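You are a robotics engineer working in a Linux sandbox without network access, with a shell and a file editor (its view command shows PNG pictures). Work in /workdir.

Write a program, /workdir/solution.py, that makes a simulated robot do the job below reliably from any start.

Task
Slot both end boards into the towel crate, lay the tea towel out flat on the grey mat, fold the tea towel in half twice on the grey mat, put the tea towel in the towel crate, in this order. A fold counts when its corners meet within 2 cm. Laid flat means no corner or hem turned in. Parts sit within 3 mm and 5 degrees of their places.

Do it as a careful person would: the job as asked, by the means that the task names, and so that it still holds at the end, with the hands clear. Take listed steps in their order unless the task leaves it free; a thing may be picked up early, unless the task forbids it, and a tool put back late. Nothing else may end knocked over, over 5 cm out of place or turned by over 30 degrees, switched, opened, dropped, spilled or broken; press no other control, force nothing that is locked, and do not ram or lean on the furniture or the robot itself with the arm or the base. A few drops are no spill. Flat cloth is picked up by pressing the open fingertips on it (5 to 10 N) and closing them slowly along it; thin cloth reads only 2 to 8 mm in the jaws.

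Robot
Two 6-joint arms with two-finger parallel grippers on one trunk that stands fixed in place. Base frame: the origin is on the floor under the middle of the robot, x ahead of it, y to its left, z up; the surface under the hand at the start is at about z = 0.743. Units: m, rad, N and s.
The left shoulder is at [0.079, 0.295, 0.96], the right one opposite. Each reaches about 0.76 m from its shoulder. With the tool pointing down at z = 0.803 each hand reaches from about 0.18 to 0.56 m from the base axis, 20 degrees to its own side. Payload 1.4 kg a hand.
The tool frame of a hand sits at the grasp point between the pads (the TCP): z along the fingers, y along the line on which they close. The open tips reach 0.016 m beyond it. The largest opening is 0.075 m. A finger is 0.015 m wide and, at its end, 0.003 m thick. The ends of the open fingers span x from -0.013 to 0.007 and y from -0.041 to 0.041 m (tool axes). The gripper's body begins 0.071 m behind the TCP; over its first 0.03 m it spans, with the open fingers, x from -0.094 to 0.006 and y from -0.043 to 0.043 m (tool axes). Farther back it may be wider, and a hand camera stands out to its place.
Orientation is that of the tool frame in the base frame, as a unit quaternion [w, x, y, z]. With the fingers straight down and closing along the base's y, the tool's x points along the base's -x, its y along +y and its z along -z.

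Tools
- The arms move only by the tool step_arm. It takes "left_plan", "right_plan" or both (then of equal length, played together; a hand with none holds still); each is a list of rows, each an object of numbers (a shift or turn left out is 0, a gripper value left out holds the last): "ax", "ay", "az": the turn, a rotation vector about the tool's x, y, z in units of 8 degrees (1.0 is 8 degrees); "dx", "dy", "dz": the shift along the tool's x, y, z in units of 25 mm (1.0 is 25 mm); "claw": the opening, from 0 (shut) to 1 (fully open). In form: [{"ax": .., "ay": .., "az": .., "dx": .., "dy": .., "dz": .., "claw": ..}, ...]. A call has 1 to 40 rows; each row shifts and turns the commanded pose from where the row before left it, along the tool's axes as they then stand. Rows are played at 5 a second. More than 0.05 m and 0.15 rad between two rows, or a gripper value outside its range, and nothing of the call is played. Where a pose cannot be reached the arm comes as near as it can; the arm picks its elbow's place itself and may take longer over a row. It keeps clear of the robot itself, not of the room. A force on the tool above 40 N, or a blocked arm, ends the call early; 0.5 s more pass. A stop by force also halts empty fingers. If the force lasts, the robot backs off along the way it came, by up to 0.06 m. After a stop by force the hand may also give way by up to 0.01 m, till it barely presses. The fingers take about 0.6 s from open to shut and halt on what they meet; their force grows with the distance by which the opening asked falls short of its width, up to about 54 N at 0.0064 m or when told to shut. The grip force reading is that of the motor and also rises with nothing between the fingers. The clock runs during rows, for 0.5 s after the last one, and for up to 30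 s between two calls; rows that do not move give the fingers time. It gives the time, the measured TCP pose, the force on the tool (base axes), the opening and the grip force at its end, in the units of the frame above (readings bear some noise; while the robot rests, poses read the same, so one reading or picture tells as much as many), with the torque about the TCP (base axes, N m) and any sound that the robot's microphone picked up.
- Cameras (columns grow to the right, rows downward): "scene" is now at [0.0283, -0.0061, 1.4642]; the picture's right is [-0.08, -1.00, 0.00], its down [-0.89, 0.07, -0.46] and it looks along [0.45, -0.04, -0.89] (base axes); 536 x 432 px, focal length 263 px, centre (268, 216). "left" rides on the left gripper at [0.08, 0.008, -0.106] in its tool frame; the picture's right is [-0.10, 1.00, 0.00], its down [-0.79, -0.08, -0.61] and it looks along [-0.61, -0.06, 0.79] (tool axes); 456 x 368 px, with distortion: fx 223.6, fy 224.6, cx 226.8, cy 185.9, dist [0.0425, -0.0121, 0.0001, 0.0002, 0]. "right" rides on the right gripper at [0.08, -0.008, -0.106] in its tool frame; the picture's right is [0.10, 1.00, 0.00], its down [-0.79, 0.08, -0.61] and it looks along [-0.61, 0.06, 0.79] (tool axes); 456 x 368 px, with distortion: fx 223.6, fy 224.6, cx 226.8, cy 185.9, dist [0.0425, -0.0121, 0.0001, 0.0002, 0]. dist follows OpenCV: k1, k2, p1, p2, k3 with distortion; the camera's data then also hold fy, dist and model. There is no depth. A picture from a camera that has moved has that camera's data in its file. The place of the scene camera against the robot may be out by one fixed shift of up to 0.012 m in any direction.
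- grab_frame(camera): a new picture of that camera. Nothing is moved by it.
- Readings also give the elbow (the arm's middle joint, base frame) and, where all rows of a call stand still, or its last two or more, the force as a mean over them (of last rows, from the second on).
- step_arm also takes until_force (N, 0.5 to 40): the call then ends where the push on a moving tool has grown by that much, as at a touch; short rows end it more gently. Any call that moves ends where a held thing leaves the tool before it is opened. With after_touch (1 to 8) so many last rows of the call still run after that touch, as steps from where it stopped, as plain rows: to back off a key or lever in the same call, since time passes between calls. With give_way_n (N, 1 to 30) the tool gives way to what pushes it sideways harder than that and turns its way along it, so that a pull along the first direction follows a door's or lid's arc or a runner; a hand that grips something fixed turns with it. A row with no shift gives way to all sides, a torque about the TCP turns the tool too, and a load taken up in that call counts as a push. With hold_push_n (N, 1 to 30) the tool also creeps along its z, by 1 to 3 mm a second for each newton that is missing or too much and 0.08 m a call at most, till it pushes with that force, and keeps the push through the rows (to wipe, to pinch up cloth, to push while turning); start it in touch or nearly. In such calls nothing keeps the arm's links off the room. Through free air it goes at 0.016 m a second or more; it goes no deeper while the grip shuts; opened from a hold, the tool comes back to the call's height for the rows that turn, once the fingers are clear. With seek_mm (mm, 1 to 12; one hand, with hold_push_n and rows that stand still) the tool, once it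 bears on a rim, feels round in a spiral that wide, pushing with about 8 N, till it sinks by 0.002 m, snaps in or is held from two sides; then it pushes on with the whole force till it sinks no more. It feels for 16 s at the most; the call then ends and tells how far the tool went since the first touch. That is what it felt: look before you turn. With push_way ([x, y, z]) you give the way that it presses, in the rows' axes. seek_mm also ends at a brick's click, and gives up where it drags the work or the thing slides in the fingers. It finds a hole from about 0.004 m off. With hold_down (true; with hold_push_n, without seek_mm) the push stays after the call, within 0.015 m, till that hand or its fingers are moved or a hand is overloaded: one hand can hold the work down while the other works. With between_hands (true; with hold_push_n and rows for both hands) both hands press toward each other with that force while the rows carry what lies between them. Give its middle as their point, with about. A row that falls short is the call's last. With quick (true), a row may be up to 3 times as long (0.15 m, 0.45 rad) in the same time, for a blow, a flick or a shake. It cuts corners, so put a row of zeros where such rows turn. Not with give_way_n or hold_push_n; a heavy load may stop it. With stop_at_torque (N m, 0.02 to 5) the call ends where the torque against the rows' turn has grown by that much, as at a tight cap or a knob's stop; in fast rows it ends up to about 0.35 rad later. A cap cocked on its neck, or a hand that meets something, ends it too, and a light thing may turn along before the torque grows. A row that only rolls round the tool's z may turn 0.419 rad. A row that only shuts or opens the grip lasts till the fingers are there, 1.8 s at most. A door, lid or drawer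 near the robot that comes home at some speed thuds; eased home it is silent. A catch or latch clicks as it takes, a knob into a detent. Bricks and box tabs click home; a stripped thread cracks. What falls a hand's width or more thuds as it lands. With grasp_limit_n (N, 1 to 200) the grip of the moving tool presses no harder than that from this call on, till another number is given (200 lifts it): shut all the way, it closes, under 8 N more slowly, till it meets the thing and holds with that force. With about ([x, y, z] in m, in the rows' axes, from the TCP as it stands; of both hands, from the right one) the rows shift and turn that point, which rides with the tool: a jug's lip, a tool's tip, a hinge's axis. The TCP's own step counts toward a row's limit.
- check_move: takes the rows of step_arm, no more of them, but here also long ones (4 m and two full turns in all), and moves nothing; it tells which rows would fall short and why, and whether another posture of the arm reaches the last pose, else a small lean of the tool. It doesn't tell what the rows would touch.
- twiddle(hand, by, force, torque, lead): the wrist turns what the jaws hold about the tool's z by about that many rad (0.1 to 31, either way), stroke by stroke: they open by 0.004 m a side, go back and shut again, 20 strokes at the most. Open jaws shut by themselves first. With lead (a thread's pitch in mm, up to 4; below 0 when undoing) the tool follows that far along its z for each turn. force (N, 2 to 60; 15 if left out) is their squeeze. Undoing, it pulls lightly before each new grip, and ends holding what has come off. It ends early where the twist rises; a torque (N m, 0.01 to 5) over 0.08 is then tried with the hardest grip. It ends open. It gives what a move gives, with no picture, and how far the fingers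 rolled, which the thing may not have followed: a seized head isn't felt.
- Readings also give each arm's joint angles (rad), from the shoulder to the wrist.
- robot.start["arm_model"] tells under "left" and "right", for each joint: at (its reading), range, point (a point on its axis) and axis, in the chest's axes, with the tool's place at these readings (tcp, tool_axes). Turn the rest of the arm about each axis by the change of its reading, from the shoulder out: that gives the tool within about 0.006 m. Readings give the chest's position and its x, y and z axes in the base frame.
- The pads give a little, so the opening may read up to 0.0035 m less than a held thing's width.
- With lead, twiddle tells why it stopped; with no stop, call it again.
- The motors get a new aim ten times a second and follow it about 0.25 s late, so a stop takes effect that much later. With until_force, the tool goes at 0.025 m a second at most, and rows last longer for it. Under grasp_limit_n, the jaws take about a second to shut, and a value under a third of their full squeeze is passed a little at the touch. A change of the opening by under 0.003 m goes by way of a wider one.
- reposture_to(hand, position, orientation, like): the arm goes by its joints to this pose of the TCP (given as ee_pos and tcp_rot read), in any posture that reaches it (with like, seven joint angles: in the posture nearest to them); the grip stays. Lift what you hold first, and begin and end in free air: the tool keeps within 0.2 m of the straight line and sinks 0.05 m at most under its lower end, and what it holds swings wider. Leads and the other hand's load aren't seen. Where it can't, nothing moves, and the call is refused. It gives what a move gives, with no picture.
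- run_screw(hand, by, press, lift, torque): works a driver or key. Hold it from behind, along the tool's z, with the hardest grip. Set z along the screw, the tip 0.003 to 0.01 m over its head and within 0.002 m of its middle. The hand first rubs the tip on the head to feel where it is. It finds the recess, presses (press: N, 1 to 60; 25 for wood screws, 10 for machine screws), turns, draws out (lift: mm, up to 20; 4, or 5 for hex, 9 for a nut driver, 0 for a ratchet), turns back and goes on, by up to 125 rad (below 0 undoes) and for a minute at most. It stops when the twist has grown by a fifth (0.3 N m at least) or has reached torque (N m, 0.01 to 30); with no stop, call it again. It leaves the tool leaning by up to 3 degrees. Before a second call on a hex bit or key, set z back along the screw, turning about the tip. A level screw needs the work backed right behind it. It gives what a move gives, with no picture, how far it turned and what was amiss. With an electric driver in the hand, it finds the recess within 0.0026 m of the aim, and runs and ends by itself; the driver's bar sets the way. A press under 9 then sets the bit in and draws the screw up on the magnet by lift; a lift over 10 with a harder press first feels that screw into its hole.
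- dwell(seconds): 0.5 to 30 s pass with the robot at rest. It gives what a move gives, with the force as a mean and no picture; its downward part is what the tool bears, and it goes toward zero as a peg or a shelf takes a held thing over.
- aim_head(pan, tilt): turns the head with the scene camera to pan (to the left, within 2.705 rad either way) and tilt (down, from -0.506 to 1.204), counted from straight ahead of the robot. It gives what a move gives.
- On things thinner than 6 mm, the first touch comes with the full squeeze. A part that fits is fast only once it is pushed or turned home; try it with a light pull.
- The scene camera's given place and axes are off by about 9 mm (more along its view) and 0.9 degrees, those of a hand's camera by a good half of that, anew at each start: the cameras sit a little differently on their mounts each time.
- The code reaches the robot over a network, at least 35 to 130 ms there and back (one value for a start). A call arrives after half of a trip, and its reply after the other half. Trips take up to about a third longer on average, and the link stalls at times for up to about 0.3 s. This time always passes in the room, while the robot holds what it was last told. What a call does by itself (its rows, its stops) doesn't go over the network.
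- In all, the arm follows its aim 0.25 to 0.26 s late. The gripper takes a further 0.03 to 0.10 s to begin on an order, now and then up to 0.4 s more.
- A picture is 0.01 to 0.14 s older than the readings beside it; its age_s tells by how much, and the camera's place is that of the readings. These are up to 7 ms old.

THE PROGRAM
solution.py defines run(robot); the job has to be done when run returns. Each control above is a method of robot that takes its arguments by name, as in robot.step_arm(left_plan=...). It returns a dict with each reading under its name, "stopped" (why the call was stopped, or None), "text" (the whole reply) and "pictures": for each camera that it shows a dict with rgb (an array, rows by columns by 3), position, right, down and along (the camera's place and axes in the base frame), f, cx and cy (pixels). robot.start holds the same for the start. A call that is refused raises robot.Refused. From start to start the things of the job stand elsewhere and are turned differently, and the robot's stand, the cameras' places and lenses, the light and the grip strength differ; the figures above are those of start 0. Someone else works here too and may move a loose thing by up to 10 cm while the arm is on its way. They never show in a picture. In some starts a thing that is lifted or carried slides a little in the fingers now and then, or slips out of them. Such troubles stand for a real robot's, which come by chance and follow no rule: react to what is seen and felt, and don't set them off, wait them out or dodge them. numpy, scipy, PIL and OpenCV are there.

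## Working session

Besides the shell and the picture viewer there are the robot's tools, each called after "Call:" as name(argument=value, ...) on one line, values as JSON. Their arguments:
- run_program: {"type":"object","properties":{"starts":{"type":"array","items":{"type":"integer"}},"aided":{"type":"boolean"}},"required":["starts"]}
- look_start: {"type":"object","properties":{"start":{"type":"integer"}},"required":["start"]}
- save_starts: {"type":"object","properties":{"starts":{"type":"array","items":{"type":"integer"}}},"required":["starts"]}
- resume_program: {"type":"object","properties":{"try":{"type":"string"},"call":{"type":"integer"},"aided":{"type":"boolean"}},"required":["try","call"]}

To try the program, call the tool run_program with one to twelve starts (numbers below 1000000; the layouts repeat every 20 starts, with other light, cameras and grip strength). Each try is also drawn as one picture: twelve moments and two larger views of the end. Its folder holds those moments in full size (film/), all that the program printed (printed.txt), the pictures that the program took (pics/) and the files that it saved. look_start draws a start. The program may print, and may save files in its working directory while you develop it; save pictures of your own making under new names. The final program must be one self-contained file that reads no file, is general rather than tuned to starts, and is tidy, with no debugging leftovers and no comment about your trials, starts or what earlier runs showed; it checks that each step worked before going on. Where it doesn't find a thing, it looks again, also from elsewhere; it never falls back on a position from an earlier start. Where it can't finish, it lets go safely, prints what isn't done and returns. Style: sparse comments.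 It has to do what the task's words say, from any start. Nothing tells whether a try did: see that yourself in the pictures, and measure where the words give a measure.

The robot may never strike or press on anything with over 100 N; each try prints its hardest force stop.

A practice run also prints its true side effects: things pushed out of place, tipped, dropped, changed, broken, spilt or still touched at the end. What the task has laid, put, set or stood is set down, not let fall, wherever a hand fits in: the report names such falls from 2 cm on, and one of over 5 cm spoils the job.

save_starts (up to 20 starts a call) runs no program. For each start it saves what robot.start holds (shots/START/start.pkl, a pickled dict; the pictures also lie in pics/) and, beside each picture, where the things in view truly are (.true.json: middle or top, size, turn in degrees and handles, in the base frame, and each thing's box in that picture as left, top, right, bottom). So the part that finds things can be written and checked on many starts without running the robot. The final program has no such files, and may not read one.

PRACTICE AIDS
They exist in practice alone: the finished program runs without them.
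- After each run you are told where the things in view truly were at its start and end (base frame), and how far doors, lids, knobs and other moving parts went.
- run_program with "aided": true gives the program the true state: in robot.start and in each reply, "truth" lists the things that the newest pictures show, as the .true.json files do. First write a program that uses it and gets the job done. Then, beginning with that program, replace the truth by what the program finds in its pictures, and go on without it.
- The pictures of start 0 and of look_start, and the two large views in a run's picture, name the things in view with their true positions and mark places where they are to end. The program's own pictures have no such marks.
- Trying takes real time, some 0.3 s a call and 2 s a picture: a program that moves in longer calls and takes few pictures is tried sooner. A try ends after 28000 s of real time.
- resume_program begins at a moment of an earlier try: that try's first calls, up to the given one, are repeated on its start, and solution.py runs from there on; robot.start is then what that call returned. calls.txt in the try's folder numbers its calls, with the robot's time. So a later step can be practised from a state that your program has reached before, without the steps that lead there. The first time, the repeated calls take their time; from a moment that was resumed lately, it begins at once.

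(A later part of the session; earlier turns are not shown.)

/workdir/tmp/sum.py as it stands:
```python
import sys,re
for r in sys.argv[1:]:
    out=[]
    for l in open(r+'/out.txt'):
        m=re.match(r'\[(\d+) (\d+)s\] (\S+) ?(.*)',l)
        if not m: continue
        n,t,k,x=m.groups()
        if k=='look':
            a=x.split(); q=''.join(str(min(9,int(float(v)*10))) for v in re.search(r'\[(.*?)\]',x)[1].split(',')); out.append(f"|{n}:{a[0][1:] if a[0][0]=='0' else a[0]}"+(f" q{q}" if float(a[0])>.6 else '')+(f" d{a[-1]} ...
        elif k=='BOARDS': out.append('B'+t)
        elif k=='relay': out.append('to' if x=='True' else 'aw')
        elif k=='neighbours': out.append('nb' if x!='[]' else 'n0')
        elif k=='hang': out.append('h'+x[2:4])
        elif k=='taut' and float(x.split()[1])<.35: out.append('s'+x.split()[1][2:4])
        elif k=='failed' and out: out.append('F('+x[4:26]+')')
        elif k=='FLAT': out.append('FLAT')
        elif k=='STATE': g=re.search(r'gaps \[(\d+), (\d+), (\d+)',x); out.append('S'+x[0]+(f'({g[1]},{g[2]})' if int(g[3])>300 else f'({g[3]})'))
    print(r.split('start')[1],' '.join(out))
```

```bash
cd /workdir && cat src/h_fold.py src/i_job.py src/z_dev.py tmp/x10.py
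```

```text
# ---------------------------------------------------------------- folding and stowing

def on_side(sheet, side):
    """The point of the rim in the middle of a side."""
    a, b = (corner.point for corner in side)
    inward = np.cross(UP, unit(b - a))
    return sheet.outline.edge((a + b) / 2, inward * np.sign(inward @ (sheet.centre - a)))


class Folder:
    """Folds the towel lengthwise, turns one end of the strip over onto the other and stows the bundle."""

    def __init__(self, hands):
        self.hands, self.world, self.body = hands, hands.world, hands.body

    def fold(self, sheet):
        """Lifts the open towel by its middle line, so that its halves hang together, and lays it down."""
        hands, way = self.hands, -level(V["slant"])
        marks = sorted((on_side(sheet, side) for side in sheet.sides[1::2]), key=lambda mark: -mark.point[1])
        holds = hands.chosen({hand: [Hold(mark.point + 0.014 * mark.inward - V['shift'] * sheet.axes[1], np.cross(UP, mark.inward), 0.045, mark, even=True)]
                              for hand, mark in zip(HANDS, marks)})
        hands.pinch(holds)
        hands.rise(HANDS, 0.025)
        middle = self.world.frames["mat"][:3, 3] + way * V['back'] + (0, 0.012, 0)
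        goals = conveying(holds, middle, heading(way) - np.pi / 2, hands.tauten(0.005) + 0.006)
        dev_look(self.world, 'RIDGE')
        hands.lay(goals, laying(way, (0.28, 0.16), (0.27, 0.145), (0.13, 0.11), (0.03, 0.025), (0.0, 0.018)))
        hands.leave_crease(goals, way)

    def end(self, sheet, side):
        """The middle of the left (1) or right (-1) end of a folded towel."""
        return on_side(sheet, [sheet.corner(np.array([side, far])) for far in (-1, 1)])

    def fold_again(self, strip):
        """Brings one end of the strip onto the other; it is laid a little short, since ploughing draws it on."""
        hands, creep = self.hands, (V['past'], V['aside']) @ strip.axes
        hem, *corners = (at(place.point + creep, MAT_Z) for place in (self.end(strip, 1), *map(strip.corner, PLACES[::-3])))
        hold = hands.chosen({"right": [Scoop(self.end(strip, -1), 0.062, 4.0, V['pre'])]})["right"]
        hands.scoop("right", hold)
        way = hem - strip.axes[0] * Scoop.PLEAT - hold.point
        line = [hold.point + share * way + UP * (0.02 + 0.85 * norm(way) * min(share, 1 - share)) for share in np.linspace(0.125, 1, 15)]
        hands.carry({"right": line}, {"right": hold.rotation}, 0.09)
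        hands.unroll("right", hold.rotation, Corner(hem, -hold.inward, 0), corners, 0.008)

    def stow(self, sheet):
        """Draws the bundle by its crease over the side wall into the crate, so that it never hangs free."""
        hands, crate = self.hands, self.world.frames["crate"]
        hold = Scoop(self.end(sheet, -1), V['depth'], V['pin'])
        hold.sides = (-1,)
        hands.scoop("right", hands.chosen({"right": [hold]})["right"])
        way = crate[:3, 1] * np.sign(crate[:3, 1] @ (crate[:3, 3] - hold.point))
        end = at(crate[:3, 3] + way * 0.078, TABLE_Z + PLANK)
        upright = {"right": downward(heading(way) + np.pi / 2)}
        hands.carry({"right": np.linspace(hands.tip("right"), end - way * 0.33 + UP * 0.03, 5)[1:]}, upright, 0.08)
        if not self.world.crate_stays(self.world.overview()):
            raise Failed("the crate has been moved")
        line = laying(way, (0.33, 0.03), (0.31, 0.04), (0.24, V['high']), (0.05, V['high']), (0.022, 0.06), (0.0, 0.014))
        hands.carry({"right": end + line}, upright, 0.045)
        steps = [(0, 0.012, None), (0.002, 0.012, 0.014), (0.004, 0.014, 0.022), (0.004, 0.03, None), (0, 0.05, None), (0, 0.08, None)]
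        self.body.step({"right": [(tips_at(end + UP * rise - way * back, upright["right"]), width) for back, rise, width in steps]})


# ---------------------------------------------------------------- the job

STEPS = ("slot both end boards into the crate", "lay the towel out flat", "fold it once", "fold it twice", "put it in the crate")


class Laundry:
    """Takes the towel through its steps, and goes back to an earlier one where a look shows that it must."""

    def __init__(self, world, joiner):
        self.world, self.body, self.joiner, self.hands = world, world.body, joiner, Hands(world)
        self.spreader, self.folder = Spreader(self.hands), Folder(self.hands)
        self.done, self.strokes, self.pattern, self.bottom = 0, 0, None, None

    def look(self):
        self.body.park()
        view, frames = self.world.overview(), dict(self.world.frames)
        if not self.world.crate_stays(view):
            try:
                self.joiner.find()
            except Failed:
                self.world.frames = frames
        return view

    def sheet(self, view, layers):
        return Sheet(self.hands.outline(view, MAT_Z + 0.002 * layers))

    def flaws(self, sheet):
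        """The places of an open towel's rim where a hem falls short or a corner is not the towel's own, the worst first."""
        self.pattern, (depth, dent) = Pattern(sheet), sheet.dent()
        found = [(depth / 0.013, dent)]
        for place in PLACES:
            corner, (own, score) = sheet.corner(place), self.pattern.find(sheet, place, place)
            inward = -unit(place @ sheet.axes)
            tip = sheet.outline.edge(corner.point, inward)
            found.append((max(norm(corner.point - own) / 0.012, (1 - score) / 0.12), tip))
        note('flaws', [(round(float(a), 1), mm(c.point[:2])) for a, c in found])
        return [place for size, place in sorted(found, key=lambda flaw: -flaw[0]) if size > 1]

    def spread(self, sheet):
        """Whether the towel lies flat across the mat; if not, it is smoothed or laid anew."""
        note('look', '%.2f' % sheet.share, towel_truth(self.world)[1], [round(k.quality, 1) for k in sheet.corners], mm(sheet.lengths.T.ravel()), 'dent', mm(sheet.dent()[0]))
        placed = sheet.share > 0.95 and sheet.axes[0, 1] > 0.95 and self.world.within("mat", sheet.outline.rim, MAT / 2 + 0.007).all()
        flaws = self.flaws(sheet) if placed else []
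        if placed and not flaws and sheet.share > 0.995:
            return True
        self.spreader.improve(sheet, flaws)
        return False

    def faults(self, strip):
        """For each end of a strip, the upper corner and the shift that brings it onto the lower one; None if they are past mending."""
        if not strip.measures(TOWEL * (1, 0.5), 0.04):
            return None
        found = [self.pattern.find(strip, place, place) for place in PLACES[:2]]
        bare = [np.maximum((strip.corner(place).point - top) @ strip.axes.T * place - (0, 0.002), 0) for place, (top, _) in zip(PLACES, found)]
        shifts = [place * (own - (max(other[0] - own[0] - 0.003, 0), 0)) @ strip.axes for place, own, other in zip(PLACES, bare, bare[::-1])]
        dev_strip(self, strip, found, bare, shifts)
        for place, (_, score), shown in zip(PLACES, found, bare):
            if score < 0.85 or 2 * (strip.breadth(place[0]) - TOWEL[1] / 2) > shown[1] + 0.03:
                return None
        return {hand: (top, shift) for hand, (top, _), shift in zip(HANDS, found, shifts)}

    def neat(self, bundle):
        """Whether both corners of the upper half lie flat on those of the lower half."""
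        if not bundle.measures(TOWEL / 2, 0.035):
            return False
        found = [self.pattern.find(bundle, place, np.array(spot), -1) for place, spot in ((PLACES[0], (-1, -1)), (PLACES[3], (-1, 0)))]
        below = np.array([[bundle.corner(place).point for place in PLACES[::3]], *[self.bottom] * (self.done == 2)])
        gaps = np.linalg.norm((below - [top for top, _ in found])[..., :2], axis=-1)
        dev_bundle(self, bundle, found)
        return (gaps < (0.017, 0.02)).all() and min(score for _, score in found) > 0.68

    def in_crate(self, view):
        rim = self.hands.outline(view, TABLE_Z + CRATE[2]).rim
        note('in crate', mm(np.abs(apply(inverse(self.world.frames["crate"]), rim)).max(0, initial=0)[:2] - (SLOT_X, CRATE[1] / 2)))
        return len(rim) > 0 and self.world.within("crate", rim, (SLOT_X + 0.005, CRATE[1] / 2)).all()

    def mend(self, strip, faults):
        for place, (hand, (top, shift)) in zip(PLACES, faults.items()):
            if norm(shift) > 0.007:
                self.hands.stroke(hand, top - 0.028 * place @ strip.axes, shift)

    def advance(self):
        """Does the next thing that is due; True once the folded towel lies in the crate."""
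        view = self.look()
        dev_state(self, view)
        if self.done > 2 and self.in_crate(view):
            centre = self.sheet(view, 6).centre
            above = self.hands.look_down("right", centre + (0.03, 0.05, 0))
            note('ABOVE crate')
            if self.neat(Sheet(Outline(Chart(above, MAT_Z + 0.012, centre, 0.36, 0.001)))) and DEV_END:
                return True
        elif self.done > 1 and self.neat(bundle := self.sheet(view, 4)):
            self.done = 3
            self.folder.stow(bundle)
            return False
        if self.done > 0 and (faults := self.faults(strip := self.sheet(view, 2))):
            worst = max(norm(shift) for _, shift in faults.values())
            if worst < 0.007 + 0.002 * self.strokes:
                self.done, self.bottom = 2, [faults["left"][0], strip.corner(PLACES[3]).point]
                self.folder.fold_again(strip)
                return False
            if self.strokes < 3:
                self.done, self.strokes = 1, self.strokes + 1
                self.mend(strip, faults)
                return False
        sheet = self.sheet(view, 1)
        done, self.done, self.strokes = self.done, 0, 0
        if done > 1 and sheet.measures(TOWEL / 2, 0.05):
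            note('UNDO')
            self.spreader.open_up(sheet.outline, self.pattern.find(sheet, PLACES[0], PLACES[2], -1)[0])
        elif done and sheet.measures(TOWEL * (1, 0.5), 0.06):
            note('OPEN STRIP')
            self.spreader.open_strip(sheet)
        elif self.spread(sheet):
            dev_flat(self, sheet)
            self.done, self.spreader = 1, Spreader(self.hands)
            self.folder.fold(sheet)
        return False

    def put_down(self):
        self.spreader.put_down()


def persist(worker, rounds):
    """Lets a worker advance till its part is done; after a mishap it puts down what it holds and looks anew."""
    for _ in range(rounds):
        if SPY.time > DEV_STOP: break
        try:
            if worker.advance():
                return True
        except Failed as mishap:
            note('failed', mishap)
            try:
                worker.put_down()
            except Failed as mishap:
                note('failed again', mishap)
                worker.body.jaws(dict.fromkeys(HANDS, OPENING))
    return False


def run(robot):
    body, done = Body(robot), 0
    world = World(body)
    try:
        world.survey()
        world.calibrate()
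        joiner = Joiner(world)
        if persist(joiner, 14):
            note('BOARDS')
            laundry = Laundry(world, joiner)
            done = len(STEPS) if persist(laundry, 80) else 1 + laundry.done
        body.park()
    except Failed as mishap:
        print(f"Stopped: {mishap}")
    print("Done." if done == len(STEPS) else "Not done: " + "; ".join(STEPS[done:]))
    dev_end(world, joiner)

import pickle as _pickle, time as _time, traceback as _tb
class _Spy:
    def __init__(s, robot):
        s.r=robot; s.start=robot.start; s.Refused=robot.Refused; s.log=[('start',{},robot.start)]; s.n=0; s.time=0; s.truth=robot.start.get('truth')
        if 'arm_model' not in s.start: s.start['arm_model']=_ARM_MODEL
    def __getattr__(s, name):
        def call(**kw):
            out=getattr(s.r,name)(**kw); s.n+=1
            s.log.append((name,kw,{k:v for k,v in out.items() if k!='text' or out['stopped'] or 'sound' in out['text'] or len(kw)>2}))
            s.time=out.get('time',s.time)
            if 'truth' in out: s.truth=out['truth']
            return out
        return call
_run=run
import builtins as _bi
_LINES=[]
def print(*a):
    _LINES.append(' '.join(str(x) for x in a))
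def note(*a):
    print(f'[{SPY.n} {SPY.time:.0f}s]',*[np.round(np.asarray(x,float),4).tolist() if isinstance(x,(np.ndarray,float,np.floating)) else x for x in a])
def run(robot):
    global SPY
    SPY=_Spy(robot); t=_time.time(); c=_time.process_time()
    try: _run(SPY)
    except Exception: print('CRASH',_tb.format_exc()[-600:])
    _pickle.dump(SPY.log,open('log.pkl','wb'))
    _pickle.dump(_CAL,open('cals.pkl','wb'))
    open('out.txt','w').write('\n'.join(_LINES)+'\n')
    for l in _LINES:
        if l.startswith(('CRASH','Not done','Done','!')): _bi.print(l)
    _bi.print('wall',round(_time.time()-t),'cpu',round(_time.process_time()-c))
def mm(a): return np.int32(np.round(np.array(a)*1000)).tolist()
def true_frame(w):
    m=w.frames['mat']; h=heading(m[:3,0]); return m@pose([0,0,0],turn(UP*(wrap(h,np.pi/2)-h)))@pose([-.445,.07,-.74])
def towel_truth(w):
    for n,kw,o in SPY.log[::-1]:
        for t in o.get('truth',[]):
            if t['name']=='tea towel': return apply(true_frame(w),t['own_corners']),t['lies_open']
    return np.zeros((4,3)),0
def seed(): return int(abs(SPY.start['pictures']['scene']['rgb'].astype(int).sum()))
_CAL={}
def _keep(name):
    f=getattr(World,name)
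    def g(w,*a,**k):
        v=f(w,*a,**k)
        _CAL[SPY.n]=dict(pose=v.pose,frames=dict(w.frames),head=w.head,mount=dict(w.mount),command=dict(w.body.command),drift={h:(d.values,d.doubt) for h,d in w.body.drift.items()})
        return v
    setattr(World,name,g)
_keep('overview'); _keep('peek')
def restore(w,c):
    A=np.array
    w.frames={k:A(v) for k,v in c['frames'].items()}; w.head=A(c['head']); w.mount={k:A(v) for k,v in c['mount'].items()}
    for h,(v,d) in c['drift'].items(): D=w.body.drift[h]; D.values=A(v); D.doubt=A(d); D.settled=True; w.body.command[h]=A(c['command'][h])
def truth_of(name):
    return [(mm(t.get('centre',t.get('top'))),t.get('yaw'),t.get('tilt')) for t in SPY.truth or [] if t['name']==name]
def nearest_corner(w,p):
    d=np.linalg.norm((towel_truth(w)[0]-p)[:,:2],axis=1); return 'c%d:%d'%(d.argmin(),1000*d.min())
def dev_look(w,t,cam='scene'):
    w.overview() if cam=='scene' else w.peek(cam) if cam else None
    c,o=towel_truth(w); note(t,mm(c),o)

DEV_END=True; DEV_STOP=1000; _IDX=[0,1,2,3]
def _T(L): return towel_truth(L.world)[0][_IDX]
def dev_flat(L,sh):
    c,o=towel_truth(L.world); _IDX[:]=[int((c@(p@sh.axes)).argmax()) for p in PLACES]
    if 'dev_pick' in globals(): dev_pick()
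    note('FLAT',o,dict(V))
def dev_state(L,view):
    if not L.done: return
    sh=L.sheet(view,min(2*L.done,6)); lt,rt,rb,lb=c=_T(L); A=sh.axes.T; D=np.linalg.norm((c[:,None]-c)[...,:2],axis=2)
    note('STATE',L.done,'%.2f'%sh.share,mm(sh.lengths.T.ravel()),'lt,rt,rb-lb',mm((c[:3]-lb)@A),'gaps',mm([D[0,3],D[1,2],D.max()]))
def dev_strip(L,sh,found,bare,shifts):
    lt,rt,rb,lb=_T(L); A=sh.axes.T
    note('strip',*['true %s est %s seen %s %.2f B %d |'%(mm((b-t)@A*p),mm(s@A*p),mm((sh.corner(p).point-q)@A*p),sc,mm(sh.breadth(p[0]))) for p,t,b,(q,sc),s in zip(PLACES,(lt,rt),(lb,rb),found,shifts)])
def dev_bundle(L,sh,found):
    c=_T(L); A=sh.axes.T
    note('bundle',*['seen %s %.2f past %s |'%(mm((q-sh.corner(p).point)@A),sc,mm((q-b)@A)) for p,(q,sc),b in zip(PLACES[::3],found,L.bottom)],'err',mm((found[0][0]-c[2])@A),'bottom err',mm((L.bottom[0]-c[0])@A))
def dev_end(w,J):
    parts=J.find(); c=towel_truth(w)[0]; D=np.linalg.norm((c[:,None]-c)[...,:2],axis=2)
    print('! END',round(SPY.time),'spread',mm(D.max()),'seated',[bool(any(J.seated(p,s) for p in parts)) for s in J.slots()])

_RNG=[]
def dev_pick():
    if not _RNG: _RNG.append(np.random.default_rng(seed()))
    pick=lambda *a:float(_RNG[0].choice(a))
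    V.update(shift=pick(.003,.006),high=pick(.095,.115))
_adv=Laundry.advance
def advance(L):
    global DEV_END; DEV_END=False; V['grip']=(6,200)[seed()%2]
    return _adv(L)
Laundry.advance=advance
_neat=Laundry.neat
def neat(L,B):
    r=_neat(L,B)
    if L.done==2 and B.outline.chart.step>.0015 and B.share<.4:
        L.hands.look_down('right',B.centre+(.03,.05,0)); note('ABOVE bundle')
        c=towel_truth(L.world)[0]; r=np.linalg.norm((c[:,None]-c)[...,:2],axis=2).max()<.023
    return r
Laundry.neat=neat
```

```bash
cd /workdir && python3 tmp/sum.py runs/091_*
```

```text
112 B178 |113:.23 h51 nb |154:.55 h39 nb |194:.97 q3967 d20 |201:.97 q2977 d18 |208:.98 q2985 d18 aw |225:1.01 q6909 d20 |232:1.00 q6909 d22 |239:1.00 q5909 d23 to |255:1.03 q7089 d10 FLAT S1(34,25) s31 |286:.50 h44 F(left hand holds no clo) |306:.21 F(left hand holds no clo) |314:.21 h09 F(right hand holds no cl) |334:.18 h45 s34 |358:.62 q0059 aw s32 |376:.99 q8848 d19 |383:.99 q9907 d22 |390:.99 q9708 d23 |397:.99 q7809 d21 to |413:1.00 q2309 d16 |420:1.01 q3409 d15 |427:1.00 q3309 d16 |434:1.00 q3309 d16 aw |452:1.03 q5657 d8 FLAT S1(30,23) S1(14,23) S1(15,23)
113 B183 |117:.23 h47 nb |157:.48 h42 nb s34 |195:.91 q4758 aw |217:1.06 q9849 d4 FLAT S1(36,40) s34 |250:.41 h49 |274:.54 h49 s34 |298:.53 h45 nb |336:.89 q1607 aw s34 |352:.98 q7705 d26 |359:.98 q5605 d23 to |375:1.03 q8708 d13 |382:1.05 q8808 d8 to |397:1.02 q7368 d13 |404:1.02 q6648 d12 FLAT S1(29,38) S1(8,22) S1(7,15) S2(12) S3(28) F(towel is no longer whe) |501:.26 h20 s15
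114 B181 |116:.23 h48 |141:.56 h44 nb s34 |179:.85 q0098 aw |195:1.00 q9993 d14 |202:1.02 q9897 d9 FLAT S1(6,7) S2(8) S3(21) h39 s26 |284:.34 h38 n0 |310:.78 q9359 aw s32 |326:.98 q6677 d25 |333:.98 q5687 d25 |340:.98 q5797 d23 |347:1.00 q6677 d11 FLAT S1(5,7) S2(13) S3(26) h27 s22 |436:.35 h38 nb s33 |476:.76 q0088 aw |493:1.01 q6780 d12 |500:1.00 q3890 d16 |507:1.00 q2870 d17 to s34
115 B187 |123:.23 h58 |147:.57 h38 nb s34 |185:.84 q3479 aw s34 |206:1.04 q0879 d18 |213:1.04 q0989 d12 FLAT S1(52,18) S1(47,18) S1(26,7) S1(4,7) S2(19) S3(23) h28 s26 |335:.39 h46 nb s34 |374:.64 q2069 aw s32 |391:1.00 q9877 d21 |398:1.01 q9848 d27 |405:1.01 q9867 d24 |412:1.01 q9758 d25 to |428:1.01 q9777 d16 |435:1.02 q9877 d15 |442:1.03 q6877 d9 FLAT S1(33,34) s34 |474:.42 h40 |499:.31 h42
116 B174 |110:.23 h46 nb |149:.60 h37 nb |190:.90 q6086 aw |207:1.05 q8898 d3 FLAT S1(33,11) S2(36) h37 F(left hand holds no clo) |267:.23 h55 nb s34 |305:.76 q0084 aw |329:.99 q5778 d41 |336:.99 q4888 d44 |343:.98 q3677 d45 aw |359:1.04 q3769 d8 |366:1.04 q1868 d9 |373:1.05 q2667 d7 |380:1.05 q2678 d8 to |395:.99 q0458 d26 |402:.99 q0458 d25 aw s34 |423:1.01 q0885 d20 |430:1.00 q0785 d21 |437:.99 q0785 d20 aw s34 |452:.98 q0780 d25 |459:.95 q0790 to |477:1.04 q4266 d9 |484:1.04 q3365 d8 |491:1.03 q3075 d12 |498:1.03 q5074 d12 aw
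117 B174 |116:.23 h48 F(right hand holds no cl) |136:.25 h25 s18 |158:.25 h34 |184:.49 h41 nb s32 |223:.68 q1385 aw s27 |239:.90 q0970 to F(left hand holds no clo) |253:.85 q0070 to s27 |271:.88 q1440 aw s31 |289:.96 q0800 d22 |296:.97 q0701 d25 to F(left hand holds no clo) |305:.94 q0301 to s30 |322:.88 q7690 to s32 |339:.92 q0580 aw s33 |357:1.01 q8677 d16 |364:1.02 q8477 d13 |371:1.02 q8587 d14 |378:1.01 q9788 d21 aw |394:1.03 q8468 d14 |401:1.02 q7557 d17 |408:1.01 q7566 d25 |415:1.01 q8575 d29 h51 nb s34 |452:.84 q0006 aw s33 |469:.96 q8409 d36 |476:.96 q8409 d35 |483:.96 q8509 d35 to
118 B183 |113:.23 h52 |138:.57 h45 nb s33 |182:.88 q0408 aw s33 |204:1.01 q9808 d18 |211:1.01 q9908 d16 |218:1.03 q9608 d13 to |234:1.01 q8238 d10 |241:1.02 q7929 d8 FLAT S1(32,17) S1(20,16) S1(26,31) S1(24,21) S2(35) h43 s29 |332:.23 h25 s29 |356:.21 h34 s28 |380:.26 h41 s28 |403:.27 h27 s29 |427:.25 h36 s34 |451:.37 h36 s30 |475:.37 h45 s30
119 B208 |121:.23 h42 |145:.62 q0190 h42 nb s34 |188:.86 q0298 aw |204:1.05 q9869 d3 FLAT S1(6,5) S2(10) S3(27) h34 s25 |285:.37 h46 s32 |308:.57 h44 nb s33 |353:.82 q0082 aw s34 |368:1.01 q8774 d18 |375:1.01 q8774 d17 |382:1.00 q9885 d21 |389:1.00 q8864 d15 to s34 |405:.98 q7587 d36 |412:.99 q7583 d21 |419:.99 q7584 d21 |426:.99 q7574 d21 aw s34 |441:.99 q8685 d25 |448:.98 q9687 d24 |455:.97 q9687 d24 |462:.96 q9584 d26 to s33
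120 B218 |134:.23 h47 |159:.42 h51 nb |197:.92 q7299 aw F(towel is no longer whe) |209:.88 q7206 aw F(towel is no longer whe) |215:.88 q7207 aw F(towel is no longer whe) |221:.88 q7206 aw F(towel is no longer whe) |227:.88 q7206 h57 nb s34 |265:.90 q0158 aw |283:1.06 q7677 d9 FLAT F(ped in row 15 (right h) S1(35,17) S1(30,15) S1(20,6) S2(21) S3(27) h33 s32 |397:.29 h38 |422:.53 h48 nb |465:.71 q0060 aw s33 |488:1.02 q9650 d17 |495:1.05 q9640 d7 |502:1.05 q8750 d10 FLAT S1(16,28)
121 B311 |163:.23 h46 |189:.59 h26 F(right hand holds no cl) |211:.27 h31 s32 |236:.44 h46 nb s34 |274:.79 q6064 aw s34 |295:1.04 q5684 d9 |302:1.04 q4785 d8 FLAT S1(177,216) S1(177,216) S1(177,216) S2(177,216) h37 s24 |386:.24 h27 s30 |410:.45 h46 nb s33 |448:.76 q0059 aw |466:1.03 q4408 d12 FLAT
122 B176 |113:.22 h46 nb |152:.50 h57 nb s33 |188:.86 q8099 aw |203:1.01 q9973 d13 |210:1.00 q9983 d15 |217:1.00 q9993 d15 |224:.99 q9994 d15 to |240:1.01 q7588 d10 |247:1.01 q7087 d14 |254:1.01 q7097 d10 |261:1.01 q6497 d9 aw |282:1.03 q8797 d5 FLAT S1(4,2) S2(16) S3(25) F(towel is no longer whe) |348:.29 h47 nb |386:.93 q1095 aw |402:1.02 q1899 d9 |409:1.03 q7899 d7 FLAT S1(7,3) S2(21) S3(18) F(towel is no longer whe) |479:.27 h35 |504:.39 h49 nb
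123 B217 |119:.23 h57 nb F(right hand holds no cl) |156:.63 q1077 aw |171:1.02 q7456 d13 |178:1.00 q8567 d20 |185:1.00 q8357 d24 |192:.99 q8506 d26 to |207:1.03 q0798 d10 |214:1.04 q4799 d6 FLAT S1(31,12) S1(10,7) S1(39,6) s32 |270:.49 h51 s32 |292:.48 h47 nb s33 |329:.63 q0490 aw s32 |347:1.01 q2688 d15 aw |363:1.04 q0787 d11 |370:1.04 q0688 d14 |377:1.04 q0777 d14 aw F(towel is no longer whe) |389:1.00 q0600 d22 to F(right hand holds no cl) |408:.95 q0000 to s30 |425:.87 q4206 aw s28 |442:.92 q3306 to |459:.99 q4408 d21 |466:.99 q4408 d21 aw s33
```

```bash
cd /workdir && cat src/f_cloth.py
```

```text
# ---------------------------------------------------------------- handling cloth

PINCH = np.array([0.0, 0.0, TIP])
V = dict(slant=0.2, back=0.08, plough=0.004, past=-0.004, aside=-0.006, shift=0.005, pre=0.012, depth=0.056, pin=7.0, high=0.105, grip=200)


def tips_at(point, rotation):
    return pose(point - rotation @ PINCH, rotation)


def laying(way, *stops):
    """The offsets by which hanging cloth is laid along way; a stop is how far back and how high the hands are."""
    return [UP * rise - way * back for a, b in zip(stops, stops[1:]) for back, rise in np.linspace(a, b, 4)]


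def skimming(way, depth, skim, drag=0.0):
    """Laying in which the hem of cloth that hangs that deep skims the ground first, so that it trails."""
    touch = depth - 0.03
    return laying(way, (drag + touch + 0.01 + skim, touch + 0.05), (drag + touch + 0.01, touch), (drag + 0.02, 0.025), (0.0, 0.018))


def conveying(holds, middle, across, span):
    """The holds, moved so that the line between their marks gets that middle and heading, and set that far apart."""
    left, right = (at(holds[hand].mark.point, 0) for hand in HANDS)
    motion = pose(at(middle, 0), turn(UP * wrap(across - heading(left - right)))) @ pose(-(left + right) / 2)
    slack = span - norm(holds["left"].point - holds["right"].point)
    return {hand: hold.moved(shifted(motion, SIDE[hand] * slack / 2 * level(across))) for hand, hold in holds.items()}


class Hold:
    """A pinch that ends at point: one finger comes in along inward, or both evenly. It is aimed by mark, a point of the rim."""

    push, sweep = 11.0, np.zeros(3)

    def __init__(self, point, inward, width, mark=None, cost=0.0, even=False):
        self.point, self.inward, self.width, self.mark, self.cost = at(point, MAT_Z), inward, width, mark, cost
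        self.even, self.sides, self.rotation, self.balls = even, (-1, 1), None, None

    def moved(self, motion):
        hold = copy.copy(self)
        hold.point, hold.inward, hold.rotation = apply(motion, self.point), motion[:3, :3] @ self.inward, motion[:3, :3] @ self.rotation
        hold.mark, hold.balls, hold.cost = None, None, 0.0
        return hold

    def tilted(self, angle):
        return turn(angle * np.cross(self.inward, UP)) @ self.rotation

    def tilt(self, opened):
        return 0.0

    def awkward(self, outward, lean):
        return (lean - 0.1) ** 2

    def pose(self, opened=1.0, rise=0.0, outward=0.0):
        rotation = self.tilted(self.tilt(opened))
        lift = rise + np.abs(rotation[2, :2]) @ (0.007, opened * self.width / 2)
        return tips_at(self.point - self.inward * (outward + (0 if self.even else opened * self.width / 2)) + UP * lift, rotation)


class Scoop(Hold):
    """A pinch of all layers at an edge: the outer finger slides in on the ground, and the hand tilts to keep it there."""

    PLEAT, pile = 0.054, 0.0044

    def __init__(self, mark, depth, push, comb=0.0):
        super().__init__(mark.point + depth * mark.inward, mark.inward, depth + 0.008, mark)
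        self.push, self.comb = push, comb

    def tilt(self, opened):
        return min(self.pile / (opened * self.width + 1e-6), 0.2)

    def awkward(self, outward, lean):
        return 5 * lean ** 2 + 4 * max(self.inward @ outward - 0.3, 0)


class Hands:
    """What the two hands can do with cloth."""

    def __init__(self, world):
        self.world, self.body = world, world.body

    def tip(self, hand):
        return apply(self.body.tool(hand), PINCH)

    def holds(self, hand):
        return self.body.grips(hand)

    def outline(self, view=None, z=CLOTH_Z):
        return Outline(Chart(view or self.world.overview(), z, self.world.frames["table"][:3, 3] - (0.04, 0, 0), (0.78, 1.2), 0.002))

    def close_up(self, hand, point):
        return Outline(Chart(self.world.peek(hand), CLOTH_Z, point, 0.22, 0.001))

    def look_down(self, hand, point):
        """A picture from straight above a point, with the fingers higher than the crate."""
        body = self.body
        rotations = [downward(body.arms[hand].bearing(point) + roll, -0.42) for roll in np.linspace(-1.8, 1.8, 13)]
        options = [pose(at(point, MAT_Z + 0.24) - rotation @ self.world.mount[hand][:3, 3], rotation) for rotation in rotations]
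        tool = max(options, key=lambda tool: min(body.room(hand, tool), 10 * body.off_trunk(hand, tool, OPENING), 0.2) - 0.1 * SIDE[hand] * tool[1, 2])
        body.travel({hand: body.in_reach(hand, tool, PINCH)}, width=OPENING)
        return self.world.peek(hand)

    def eased(self, hand, tool):
        """A pose with the fingertips where they are, turned and leaned till the arm can take it."""
        point = apply(tool, PINCH)
        roll = wrap(heading(-tool[:3, 0]) - self.body.arms[hand].bearing(point))
        for limit in (2.1, 1.9, 1.7, 1.4):
            turned = tips_at(point, turn(UP * (np.clip(roll, -limit, limit) - roll)) @ tool[:3, :3])
            if abs(self.body.arms[hand].joints(turned)[5]) < 1.9:
                break
        return self.body.in_reach(hand, turned, PINCH)

    def spaced(self, tools):
        """Reachable poses with the fingertips where they are, the hands leaning apart as far as they must."""
        options, points = [], {hand: apply(tool, PINCH) for hand, tool in tools.items()}
        for lean in np.arange(0, min(1.0, 0.01 + 6 * min(max(point[2] - MAT_Z, 0) for point in points.values())), 0.12):
            poses = {}
            for hand, point in points.items():
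                swing = np.cross(unit(points.get(OTHER[hand], point) - point), UP)
                poses[hand] = self.eased(hand, tips_at(point, turn(lean * swing) @ tools[hand][:3, :3]))
            options.append((self.body.between_arms({hand: [tool] for hand, tool in poses.items()}), poses))
            if len(tools) < 2 or options[-1][0] > 0.022:
                break
        return max(options, key=lambda option: option[0])[1]

    def paths(self, stops):
        stops = [self.spaced(tools) for tools in stops]
        return {hand: [tools[hand] for tools in stops] for hand in stops[0]}

    def posed(self, hand, holds):
        """The ways in which the hand can take these holds."""
        arm, drift, able = self.body.arms[hand], self.body.drift[hand], []
        for hold, side, lean in itertools.product(holds, (-1, 1), np.radians(range(-20, 41, 5))):
            option = copy.copy(hold)
            option.sides, option.rotation = (side,), downward(heading(hold.inward) + side * np.pi / 2, lean)
            if side not in hold.sides or arm.room(option.pose()) < 0:
                continue
            told = drift.told(option.pose())
            reach = min(arm.room(shifted(told, UP * 0.04)), arm.room(drift.told(shifted(option.pose(0, 0.02), hold.sweep))))
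            if reach < 0.04:
                continue
            room = min(min(arm.off_trunk(shifted(told, on - UP * 0.015), hold.width), self.world.off_things(shifted(option.pose(), on), hold.width))
                       for on in np.unique([0 * hold.sweep, hold.sweep], axis=0))
            if room > 0.004:
                option.balls = arm.balls(option.pose(0.5), hold.width)
                option.cost += 30 * max(0.02 - room, 0) + 2 * max(0.15 - reach, 0) + 0.03 * arm.joints(told)[5] ** 2
                option.cost += hold.awkward(level(arm.bearing(hold.point)), lean)
                able.append(option)
        return able

    def choose(self, holds):
        """The cheapest hold for each hand that keeps the arms apart, and the cost; None if there is none."""
        able = {hand: options if options and options[0].balls is not None else self.posed(hand, options) for hand, options in holds.items()}
        if not all(able.values()):
            return None, np.inf
        balls = [np.array([hold.balls for hold in able[hand]] if hand in able else
                          [self.body.arms[hand].balls(self.body.tool(hand), self.body.width(hand))]) for hand in HANDS]
        left, right = (np.array([hold.cost for hold in able[hand]] if hand in able else [0.0]) for hand in HANDS)
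        room = apart(balls[0][:, None], balls[1][None])
        cost = np.where(room > 0.012, left[:, None] + right[None] + 30 * np.maximum(0.03 - room, 0), np.inf)
        best = dict(zip(HANDS, np.unravel_index(cost.argmin(), cost.shape)))
        return ({hand: able[hand][best[hand]] for hand in able} if np.isfinite(cost.min()) else None), cost.min()

    def chosen(self, holds):
        holds, _ = self.choose(holds)
        if holds is None:
            raise Failed("the towel is out of reach")
        return holds

    def aim(self, hand, hold):
        """Sets a hold right by a look from close by."""
        outline, mark = self.close_up(hand, hold.point), hold.mark
        corners = [corner for corner in outline.corners if norm(corner.point - mark.point) < 0.025 and corner.inward @ mark.inward > 0.8]
        if mark.quality > 0 and corners:
            shift = corners[0].point - mark.point
        elif outline.clear[tuple(np.int32(outline.chart.cell(mark.point)))]:
            shift = mark.inward * max((outline.edge(mark.point, mark.inward, 0.03).point - mark.point) @ mark.inward, -0.012)
        else:
            shift = np.zeros(3)
        hold.point, hold.mark = hold.point + shift, Corner(mark.point + shift, mark.inward, mark.quality)

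    def approach(self, holds):
        """Brings the fingertips just over their holds; returns by how much each hand's command must be set off."""
        body = self.body
        above = self.spaced({hand: hold.pose(rise=0.05) for hand, hold in holds.items()})
        if all(gap(body.tool(hand), above[hand])[0] < 0.07 and gap(body.tool(hand), above[hand])[1] < 0.4 for hand in holds):
            body.follow({hand: [tool] for hand, tool in above.items()}, width=OPENING)
        else:
            body.travel(above, width=OPENING)
        for hand, hold in holds.items():
            if hold.mark:
                self.aim(hand, hold)
        body.follow({hand: [hold.pose(rise=0.02)] for hand, hold in holds.items()}, 0.07, width={hand: hold.width for hand, hold in holds.items()})
        return {hand: -0.7 * body.astray(hand) for hand in holds}

    def pinch(self, holds, tries=3):
        """Presses the open fingertips on the cloth, shuts them and lifts a little; a hand that gets none tries wider."""
        body, tracks = self.body, {}
        for hand, offset in self.approach(holds).items():
            hold, sink = holds[hand], body.sink(hand, holds[hand].push)
            steps = [(1, rise) for rise in (0.008, 0, -sink / 2, -sink, -sink, -sink)]
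            steps += [(share, -sink) for share in (*np.linspace(1, 0, 11)[1:], 0)] + [(0, rise) for rise in (-sink / 2, 0.005, 0.02)]
            tracks[hand] = [(shifted(hold.pose(share, rise), offset), share * hold.width) for share, rise in steps]
        body.step(tracks, grasp_limit_n=V['grip'])
        note('pinch', {h: (mm(v.point[:2]), round(np.degrees(heading(v.inward))), round(v.width, 3), v.mark and round(float(v.mark.quality), 2), nearest_corner(self.world, (v.mark or v).point), body.width(h)) for h, v in holds.items()})
        missed = {hand: hold for hand, hold in holds.items() if body.width(hand) < 0.0013}
        if missed and tries > 1:
            body.jaws(dict.fromkeys(missed, 0.04))
            for hold in missed.values():
                wider = min(0.012, OPENING - hold.width)
                hold.point = hold.point + hold.inward * wider * (not hold.even) + (hold.mark or hold).inward * 0.003
                hold.width += wider
            self.pinch(missed, tries - 1)
        self.check(holds)

    def gather(self, hand, hold):
        """Slides the outer finger in while the inner one stands: the command must run ahead of the soft arm for that."""
        body = self.body
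        offset, low = self.approach({hand: hold})[hand], -body.sink(hand, hold.push)

        def play(*steps):
            body.step({hand: [(shifted(hold.pose(opened, rise, -lead), offset), opened * hold.width) for opened, rise, lead in steps]}, grasp_limit_n=200)
            behind = (apply(hold.pose(steps[-1][0]), PINCH) - self.tip(hand)) @ hold.inward
            note('gather', np.round(steps[-1], 3), 'behind', mm(behind), mm(self.tip(hand)[2]), body.width(hand), body.force(hand))
            return behind

        lead, hold.pile = -0.003 - hold.comb, 0.001 if hold.comb else Scoop.pile
        behind = start = play(*((1, rise, lead) for rise in (0.008, 0, low, low)))
        while behind > min(start - 0.002 - hold.comb, 0.002) and lead < 0.04:
            lead += max(0.004, 0.7 * behind)
            behind = play((1, low, lead))
        hold.pile = Scoop.pile
        for stage in np.linspace(0.92, 0.3, 9).reshape(3, 3):
            lead += 0.7 * play(*((opened, low, lead) for opened in stage))
        play((0.2, low, 0.8 * lead), (0.1, low, 0.6 * lead), (0, low, 0.4 * lead), (0, low, 0.4 * lead), (0, 0.005, 0.008), (0, 0.02, 0.008))
        self.check([hand])

    def scoop(self, hand, hold):
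        """Takes up all layers at an edge: where one stays on the ground, the rest is put back and it is tried again."""
        body = self.body
        for _ in range(4):
            self.gather(hand, hold)
            body.move(hand, self.eased(hand, hold.pose(0, 0.035, -0.01)), speed=0.08)
            outline = self.close_up(hand, hold.mark.point)
            offsets = (outline.chart.points - hold.mark.point) @ np.array([hold.inward, np.cross(UP, hold.inward)]).T
            place = (np.abs(offsets - (0.009, 0)) < (0.007, 0.015)).all(-1) & outline.chart.seen
            note('scooped', place.sum(), (place & outline.mask).sum())
            if (place & outline.mask).sum() < 0.3 * place.sum():
                return
            body.step({hand: [(hold.pose(*step), step[0] * hold.width) for step in
                              ((0, 0.03, 0.012), (0, 0.01, 0.02), (0, 0.004, 0.025), (0.4, 0.004, 0.025), (0.4, 0.004, 0.035), (0.4, 0.03, 0.035))]})
        raise Failed("a layer of the towel stays behind")

    def check(self, hands):
        for hand in hands:
            if not self.holds(hand):
                raise Failed(f"the {hand} hand holds no cloth")

    def carry(self, lines, rotations, speed=0.18):
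        """Leads the fingertips through lists of points while the hands turn evenly to their rotations."""
        body, stops = self.body, list(zip(*lines.values()))
        turns = {hand: (body.aim(hand), pose((0, 0, 0), rotations[hand])) for hand in lines}
        body.follow(self.paths([{hand: tips_at(np.array(point), blend(*turns[hand], count / len(stops))[:3, :3]) for hand, point in zip(lines, points)}
                                for count, points in enumerate(stops, 1)]), speed=speed)
        self.check(lines)

    def span(self):
        return norm(self.tip("left") - self.tip("right"))

    def swing(self, ends, rotations, speed=0.18):
        """Carries cloth to these points, rising before it travels, without stretching it between the hands."""
        starts = {hand: self.tip(hand) for hand in ends}
        first, last = (sum(points.values()) / len(points) for points in (starts, ends))
        lines = {}
        for hand in ends:
            a, b = starts[hand] - first, ends[hand] - last
            lines[hand] = [first + (last - first) * share ** np.array([1.5, 1.5, 1])
                           + np.interp(share, (0, 1), (norm(a), norm(b))) * level(heading(a) + share * wrap(heading(b) - heading(a)))
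                           for share in np.linspace(0, 1, 8)[1:]]
        self.carry(lines, rotations, speed)

    def lay(self, goals, line):
        rotations = {hand: goal.rotation for hand, goal in goals.items()}
        self.swing({hand: goal.point + line[0] + UP * 0.02 for hand, goal in goals.items()}, rotations)
        self.carry({hand: goal.point + line for hand, goal in goals.items()}, rotations, 0.12)

    def tauten(self, step=0.012):
        """Draws the hands apart till the cloth between them is taut; returns its span."""
        body, way = self.body, unit(self.tip("left") - self.tip("right"))
        for _ in range(20):
            body.step({hand: [(shifted(body.aim(hand), SIDE[hand] * step * way), None)] for hand in HANDS})
            self.check(HANDS)
            lag = (body.astray("right") - body.astray("left")) @ way
            if lag > 0.011 or self.span() > norm(TOWEL):
                break
        body.step({hand: [(shifted(body.aim(hand), -SIDE[hand] * (lag / 2 + 0.004) * way), None)] for hand in HANDS})
        note('taut', lag, self.span())
        return self.span()

    def rise(self, hands, by=0.06):
        body = self.body
        body.follow(self.paths([{hand: shifted(body.aim(hand), UP * by) for hand in hands}]), speed=0.12)

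    def let_go(self, hands):
        self.body.jaws(dict.fromkeys(hands, 0.045))
        self.rise(hands)

    def unpinch(self, holds):
        """Sets pinched corners down and draws their pleats out again."""
        tracks = {}
        for hand, hold in holds.items():
            low = -self.body.sink(hand, 6)
            steps = [(0, 0.01, -0.006), (0, 0.003, -0.014), (0, low / 2, -0.016), (0, low, -0.016), (0, low, -0.016)]
            steps += [(share, low, -0.016) for share in np.linspace(0, 1, 6)[1:]]
            steps += [(1, low, outward) for outward in (-0.008, 0, 0.008, 0.016, 0.016)] + [(1, 0.005, 0.016), (1, 0.02, 0.016)]
            tracks[hand] = [(hold.pose(*step), step[0] * hold.width) for step in steps]
        self.body.step(tracks)
        self.rise(holds, 0.045)

    def stretch(self, hand, hold):
        """Smooths the cloth at a hem: the inner finger holds it down while the outer one strokes outward."""
        offset, low = self.approach({hand: hold})[hand], -self.body.sink(hand, 8)
        steps = [(0.6, rise, 0) for rise in (0.02, 0.02, 0.008, 0, low / 2, low, low)] + [(share, low, 0) for share in np.linspace(0.6, 1, 7)]
        steps += [(1, low, outward) for outward in (0.008, 0.016, 0.022, 0.022)] + [(1, 0.005, 0.016), (1, 0.02, 0.016)]
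        self.body.step({hand: [(self.eased(hand, shifted(hold.pose(*step), offset)), step[0] * hold.width) for step in steps]})
        self.rise([hand], 0.045)

    def leave_crease(self, holds, way):
        """Sets a pinched crease down and tips it over along way."""
        steps = [(0.008, 0, None), (0.004, 0, None), (0.004, 0, 0.012), (0.004, 0, 0.024), (0.006, 0, 0.024)]
        steps += [(0.009, on, None) for on in (0.01, 0.02, 0.03, 0.03)] + [(0.03, 0.03, None)]
        self.body.step({hand: [(self.eased(hand, shifted(hold.pose(0, rise), way * on)), width) for rise, on, width in steps]
                        for hand, hold in holds.items()})
        self.rise(holds, 0.045)

    def unroll(self, hand, rotation, hem, corners, pile):
        """Sets turned-over hems down, ploughs their pleat open with the rear finger and pats them flat, there and at the corner."""
        body, way = self.body, -hem.inward
        rear = -np.sign(rotation[:, 1] @ way) * np.array([0, 0.5, 0])
        back, clear, low = Scoop.PLEAT, pile + V['plough'], -body.sink(hand, 2)
        steps = [(hem.point, back, pile + rise, width) for rise, width in
                 ((0.004, 0), (0, 0), (0, 0.012), (0, 0.024), (0.001, 0.048), *[(V['plough'], 0.07)] * 3)]
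        steps += [(hem.point, short, clear, 0.036 + 0.6 * short) for short in np.linspace(back - 0.005, 0.005, 9)]
        press = [(0.005, clear), (0.003, low), (0.003, low), (0.003, clear), (0.01, 0.035)]
        steps += [(hem.point, short, rise, 0.036) for short, rise in press]
        for corner in corners:
            aside = corner + 0.014 * unit(hem.point - corner)
            steps += [(aside + inside * (hem.point - aside), short, rise, 0.036) for inside, short, rise in
                      ((0.7, 0.05, 0.035), (0.7, 0.06, clear), (0.45, 0.06, clear), (0.2, 0.052, clear), (0, 0.04, clear), (0, 0.028, clear), (0, 0.016, clear))]
            steps += [(aside, short, rise, 0.036) for short, rise in press]
        track = []
        for place, short, rise, width in (*steps, (aside, 0.03, 0.065, 0.036)):
            finger = PINCH + rear * width
            tool = pose(place + UP * rise - short * way - rotation @ finger, rotation)
            track.append((shifted(body.in_reach(hand, tool, finger), -0.7 * body.astray(hand)), width))
        body.step({hand: track})

    def stroke(self, hand, point, shift):
        """Draws the uppermost layer at a point along by shift, with the fingertips resting lightly on it."""
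        body = self.body
        holds = [Hold(point, level(angle), 0.015, even=True) for angle in np.arange(6) * np.pi / 6]
        for hold in holds:
            hold.point[2], hold.sweep = MAT_Z + 0.003, shift
        hold = self.chosen({hand: holds})[hand]
        offset, low = self.approach({hand: hold})[hand], -body.sink(hand, 2)
        body.step({hand: [(shifted(hold.pose(1, rise), offset), None) for rise in (0.008, 0, low, low)]})
        start, way = self.tip(hand), unit(shift)
        lead, missing = norm(shift) + 0.004, norm(shift)
        while missing > 0.002 and lead < norm(shift) + 0.04:
            body.move(hand, self.eased(hand, shifted(hold.pose(1, low), offset + lead * way)), speed=0.05)
            missing = norm(shift) - (self.tip(hand) - start) @ way
            lead += max(missing, 0.004)
        here = body.tool(hand)
        note('stroke', hand, mm(point[:2]), mm(shift[:2]), mm(self.tip(hand) - start), mm(lead), body.force(hand))
        body.step({hand: [(self.eased(hand, shifted(here, UP * rise)), None) for rise in (low, 0.01, 0.025, 0.045, 0.06)]})
```

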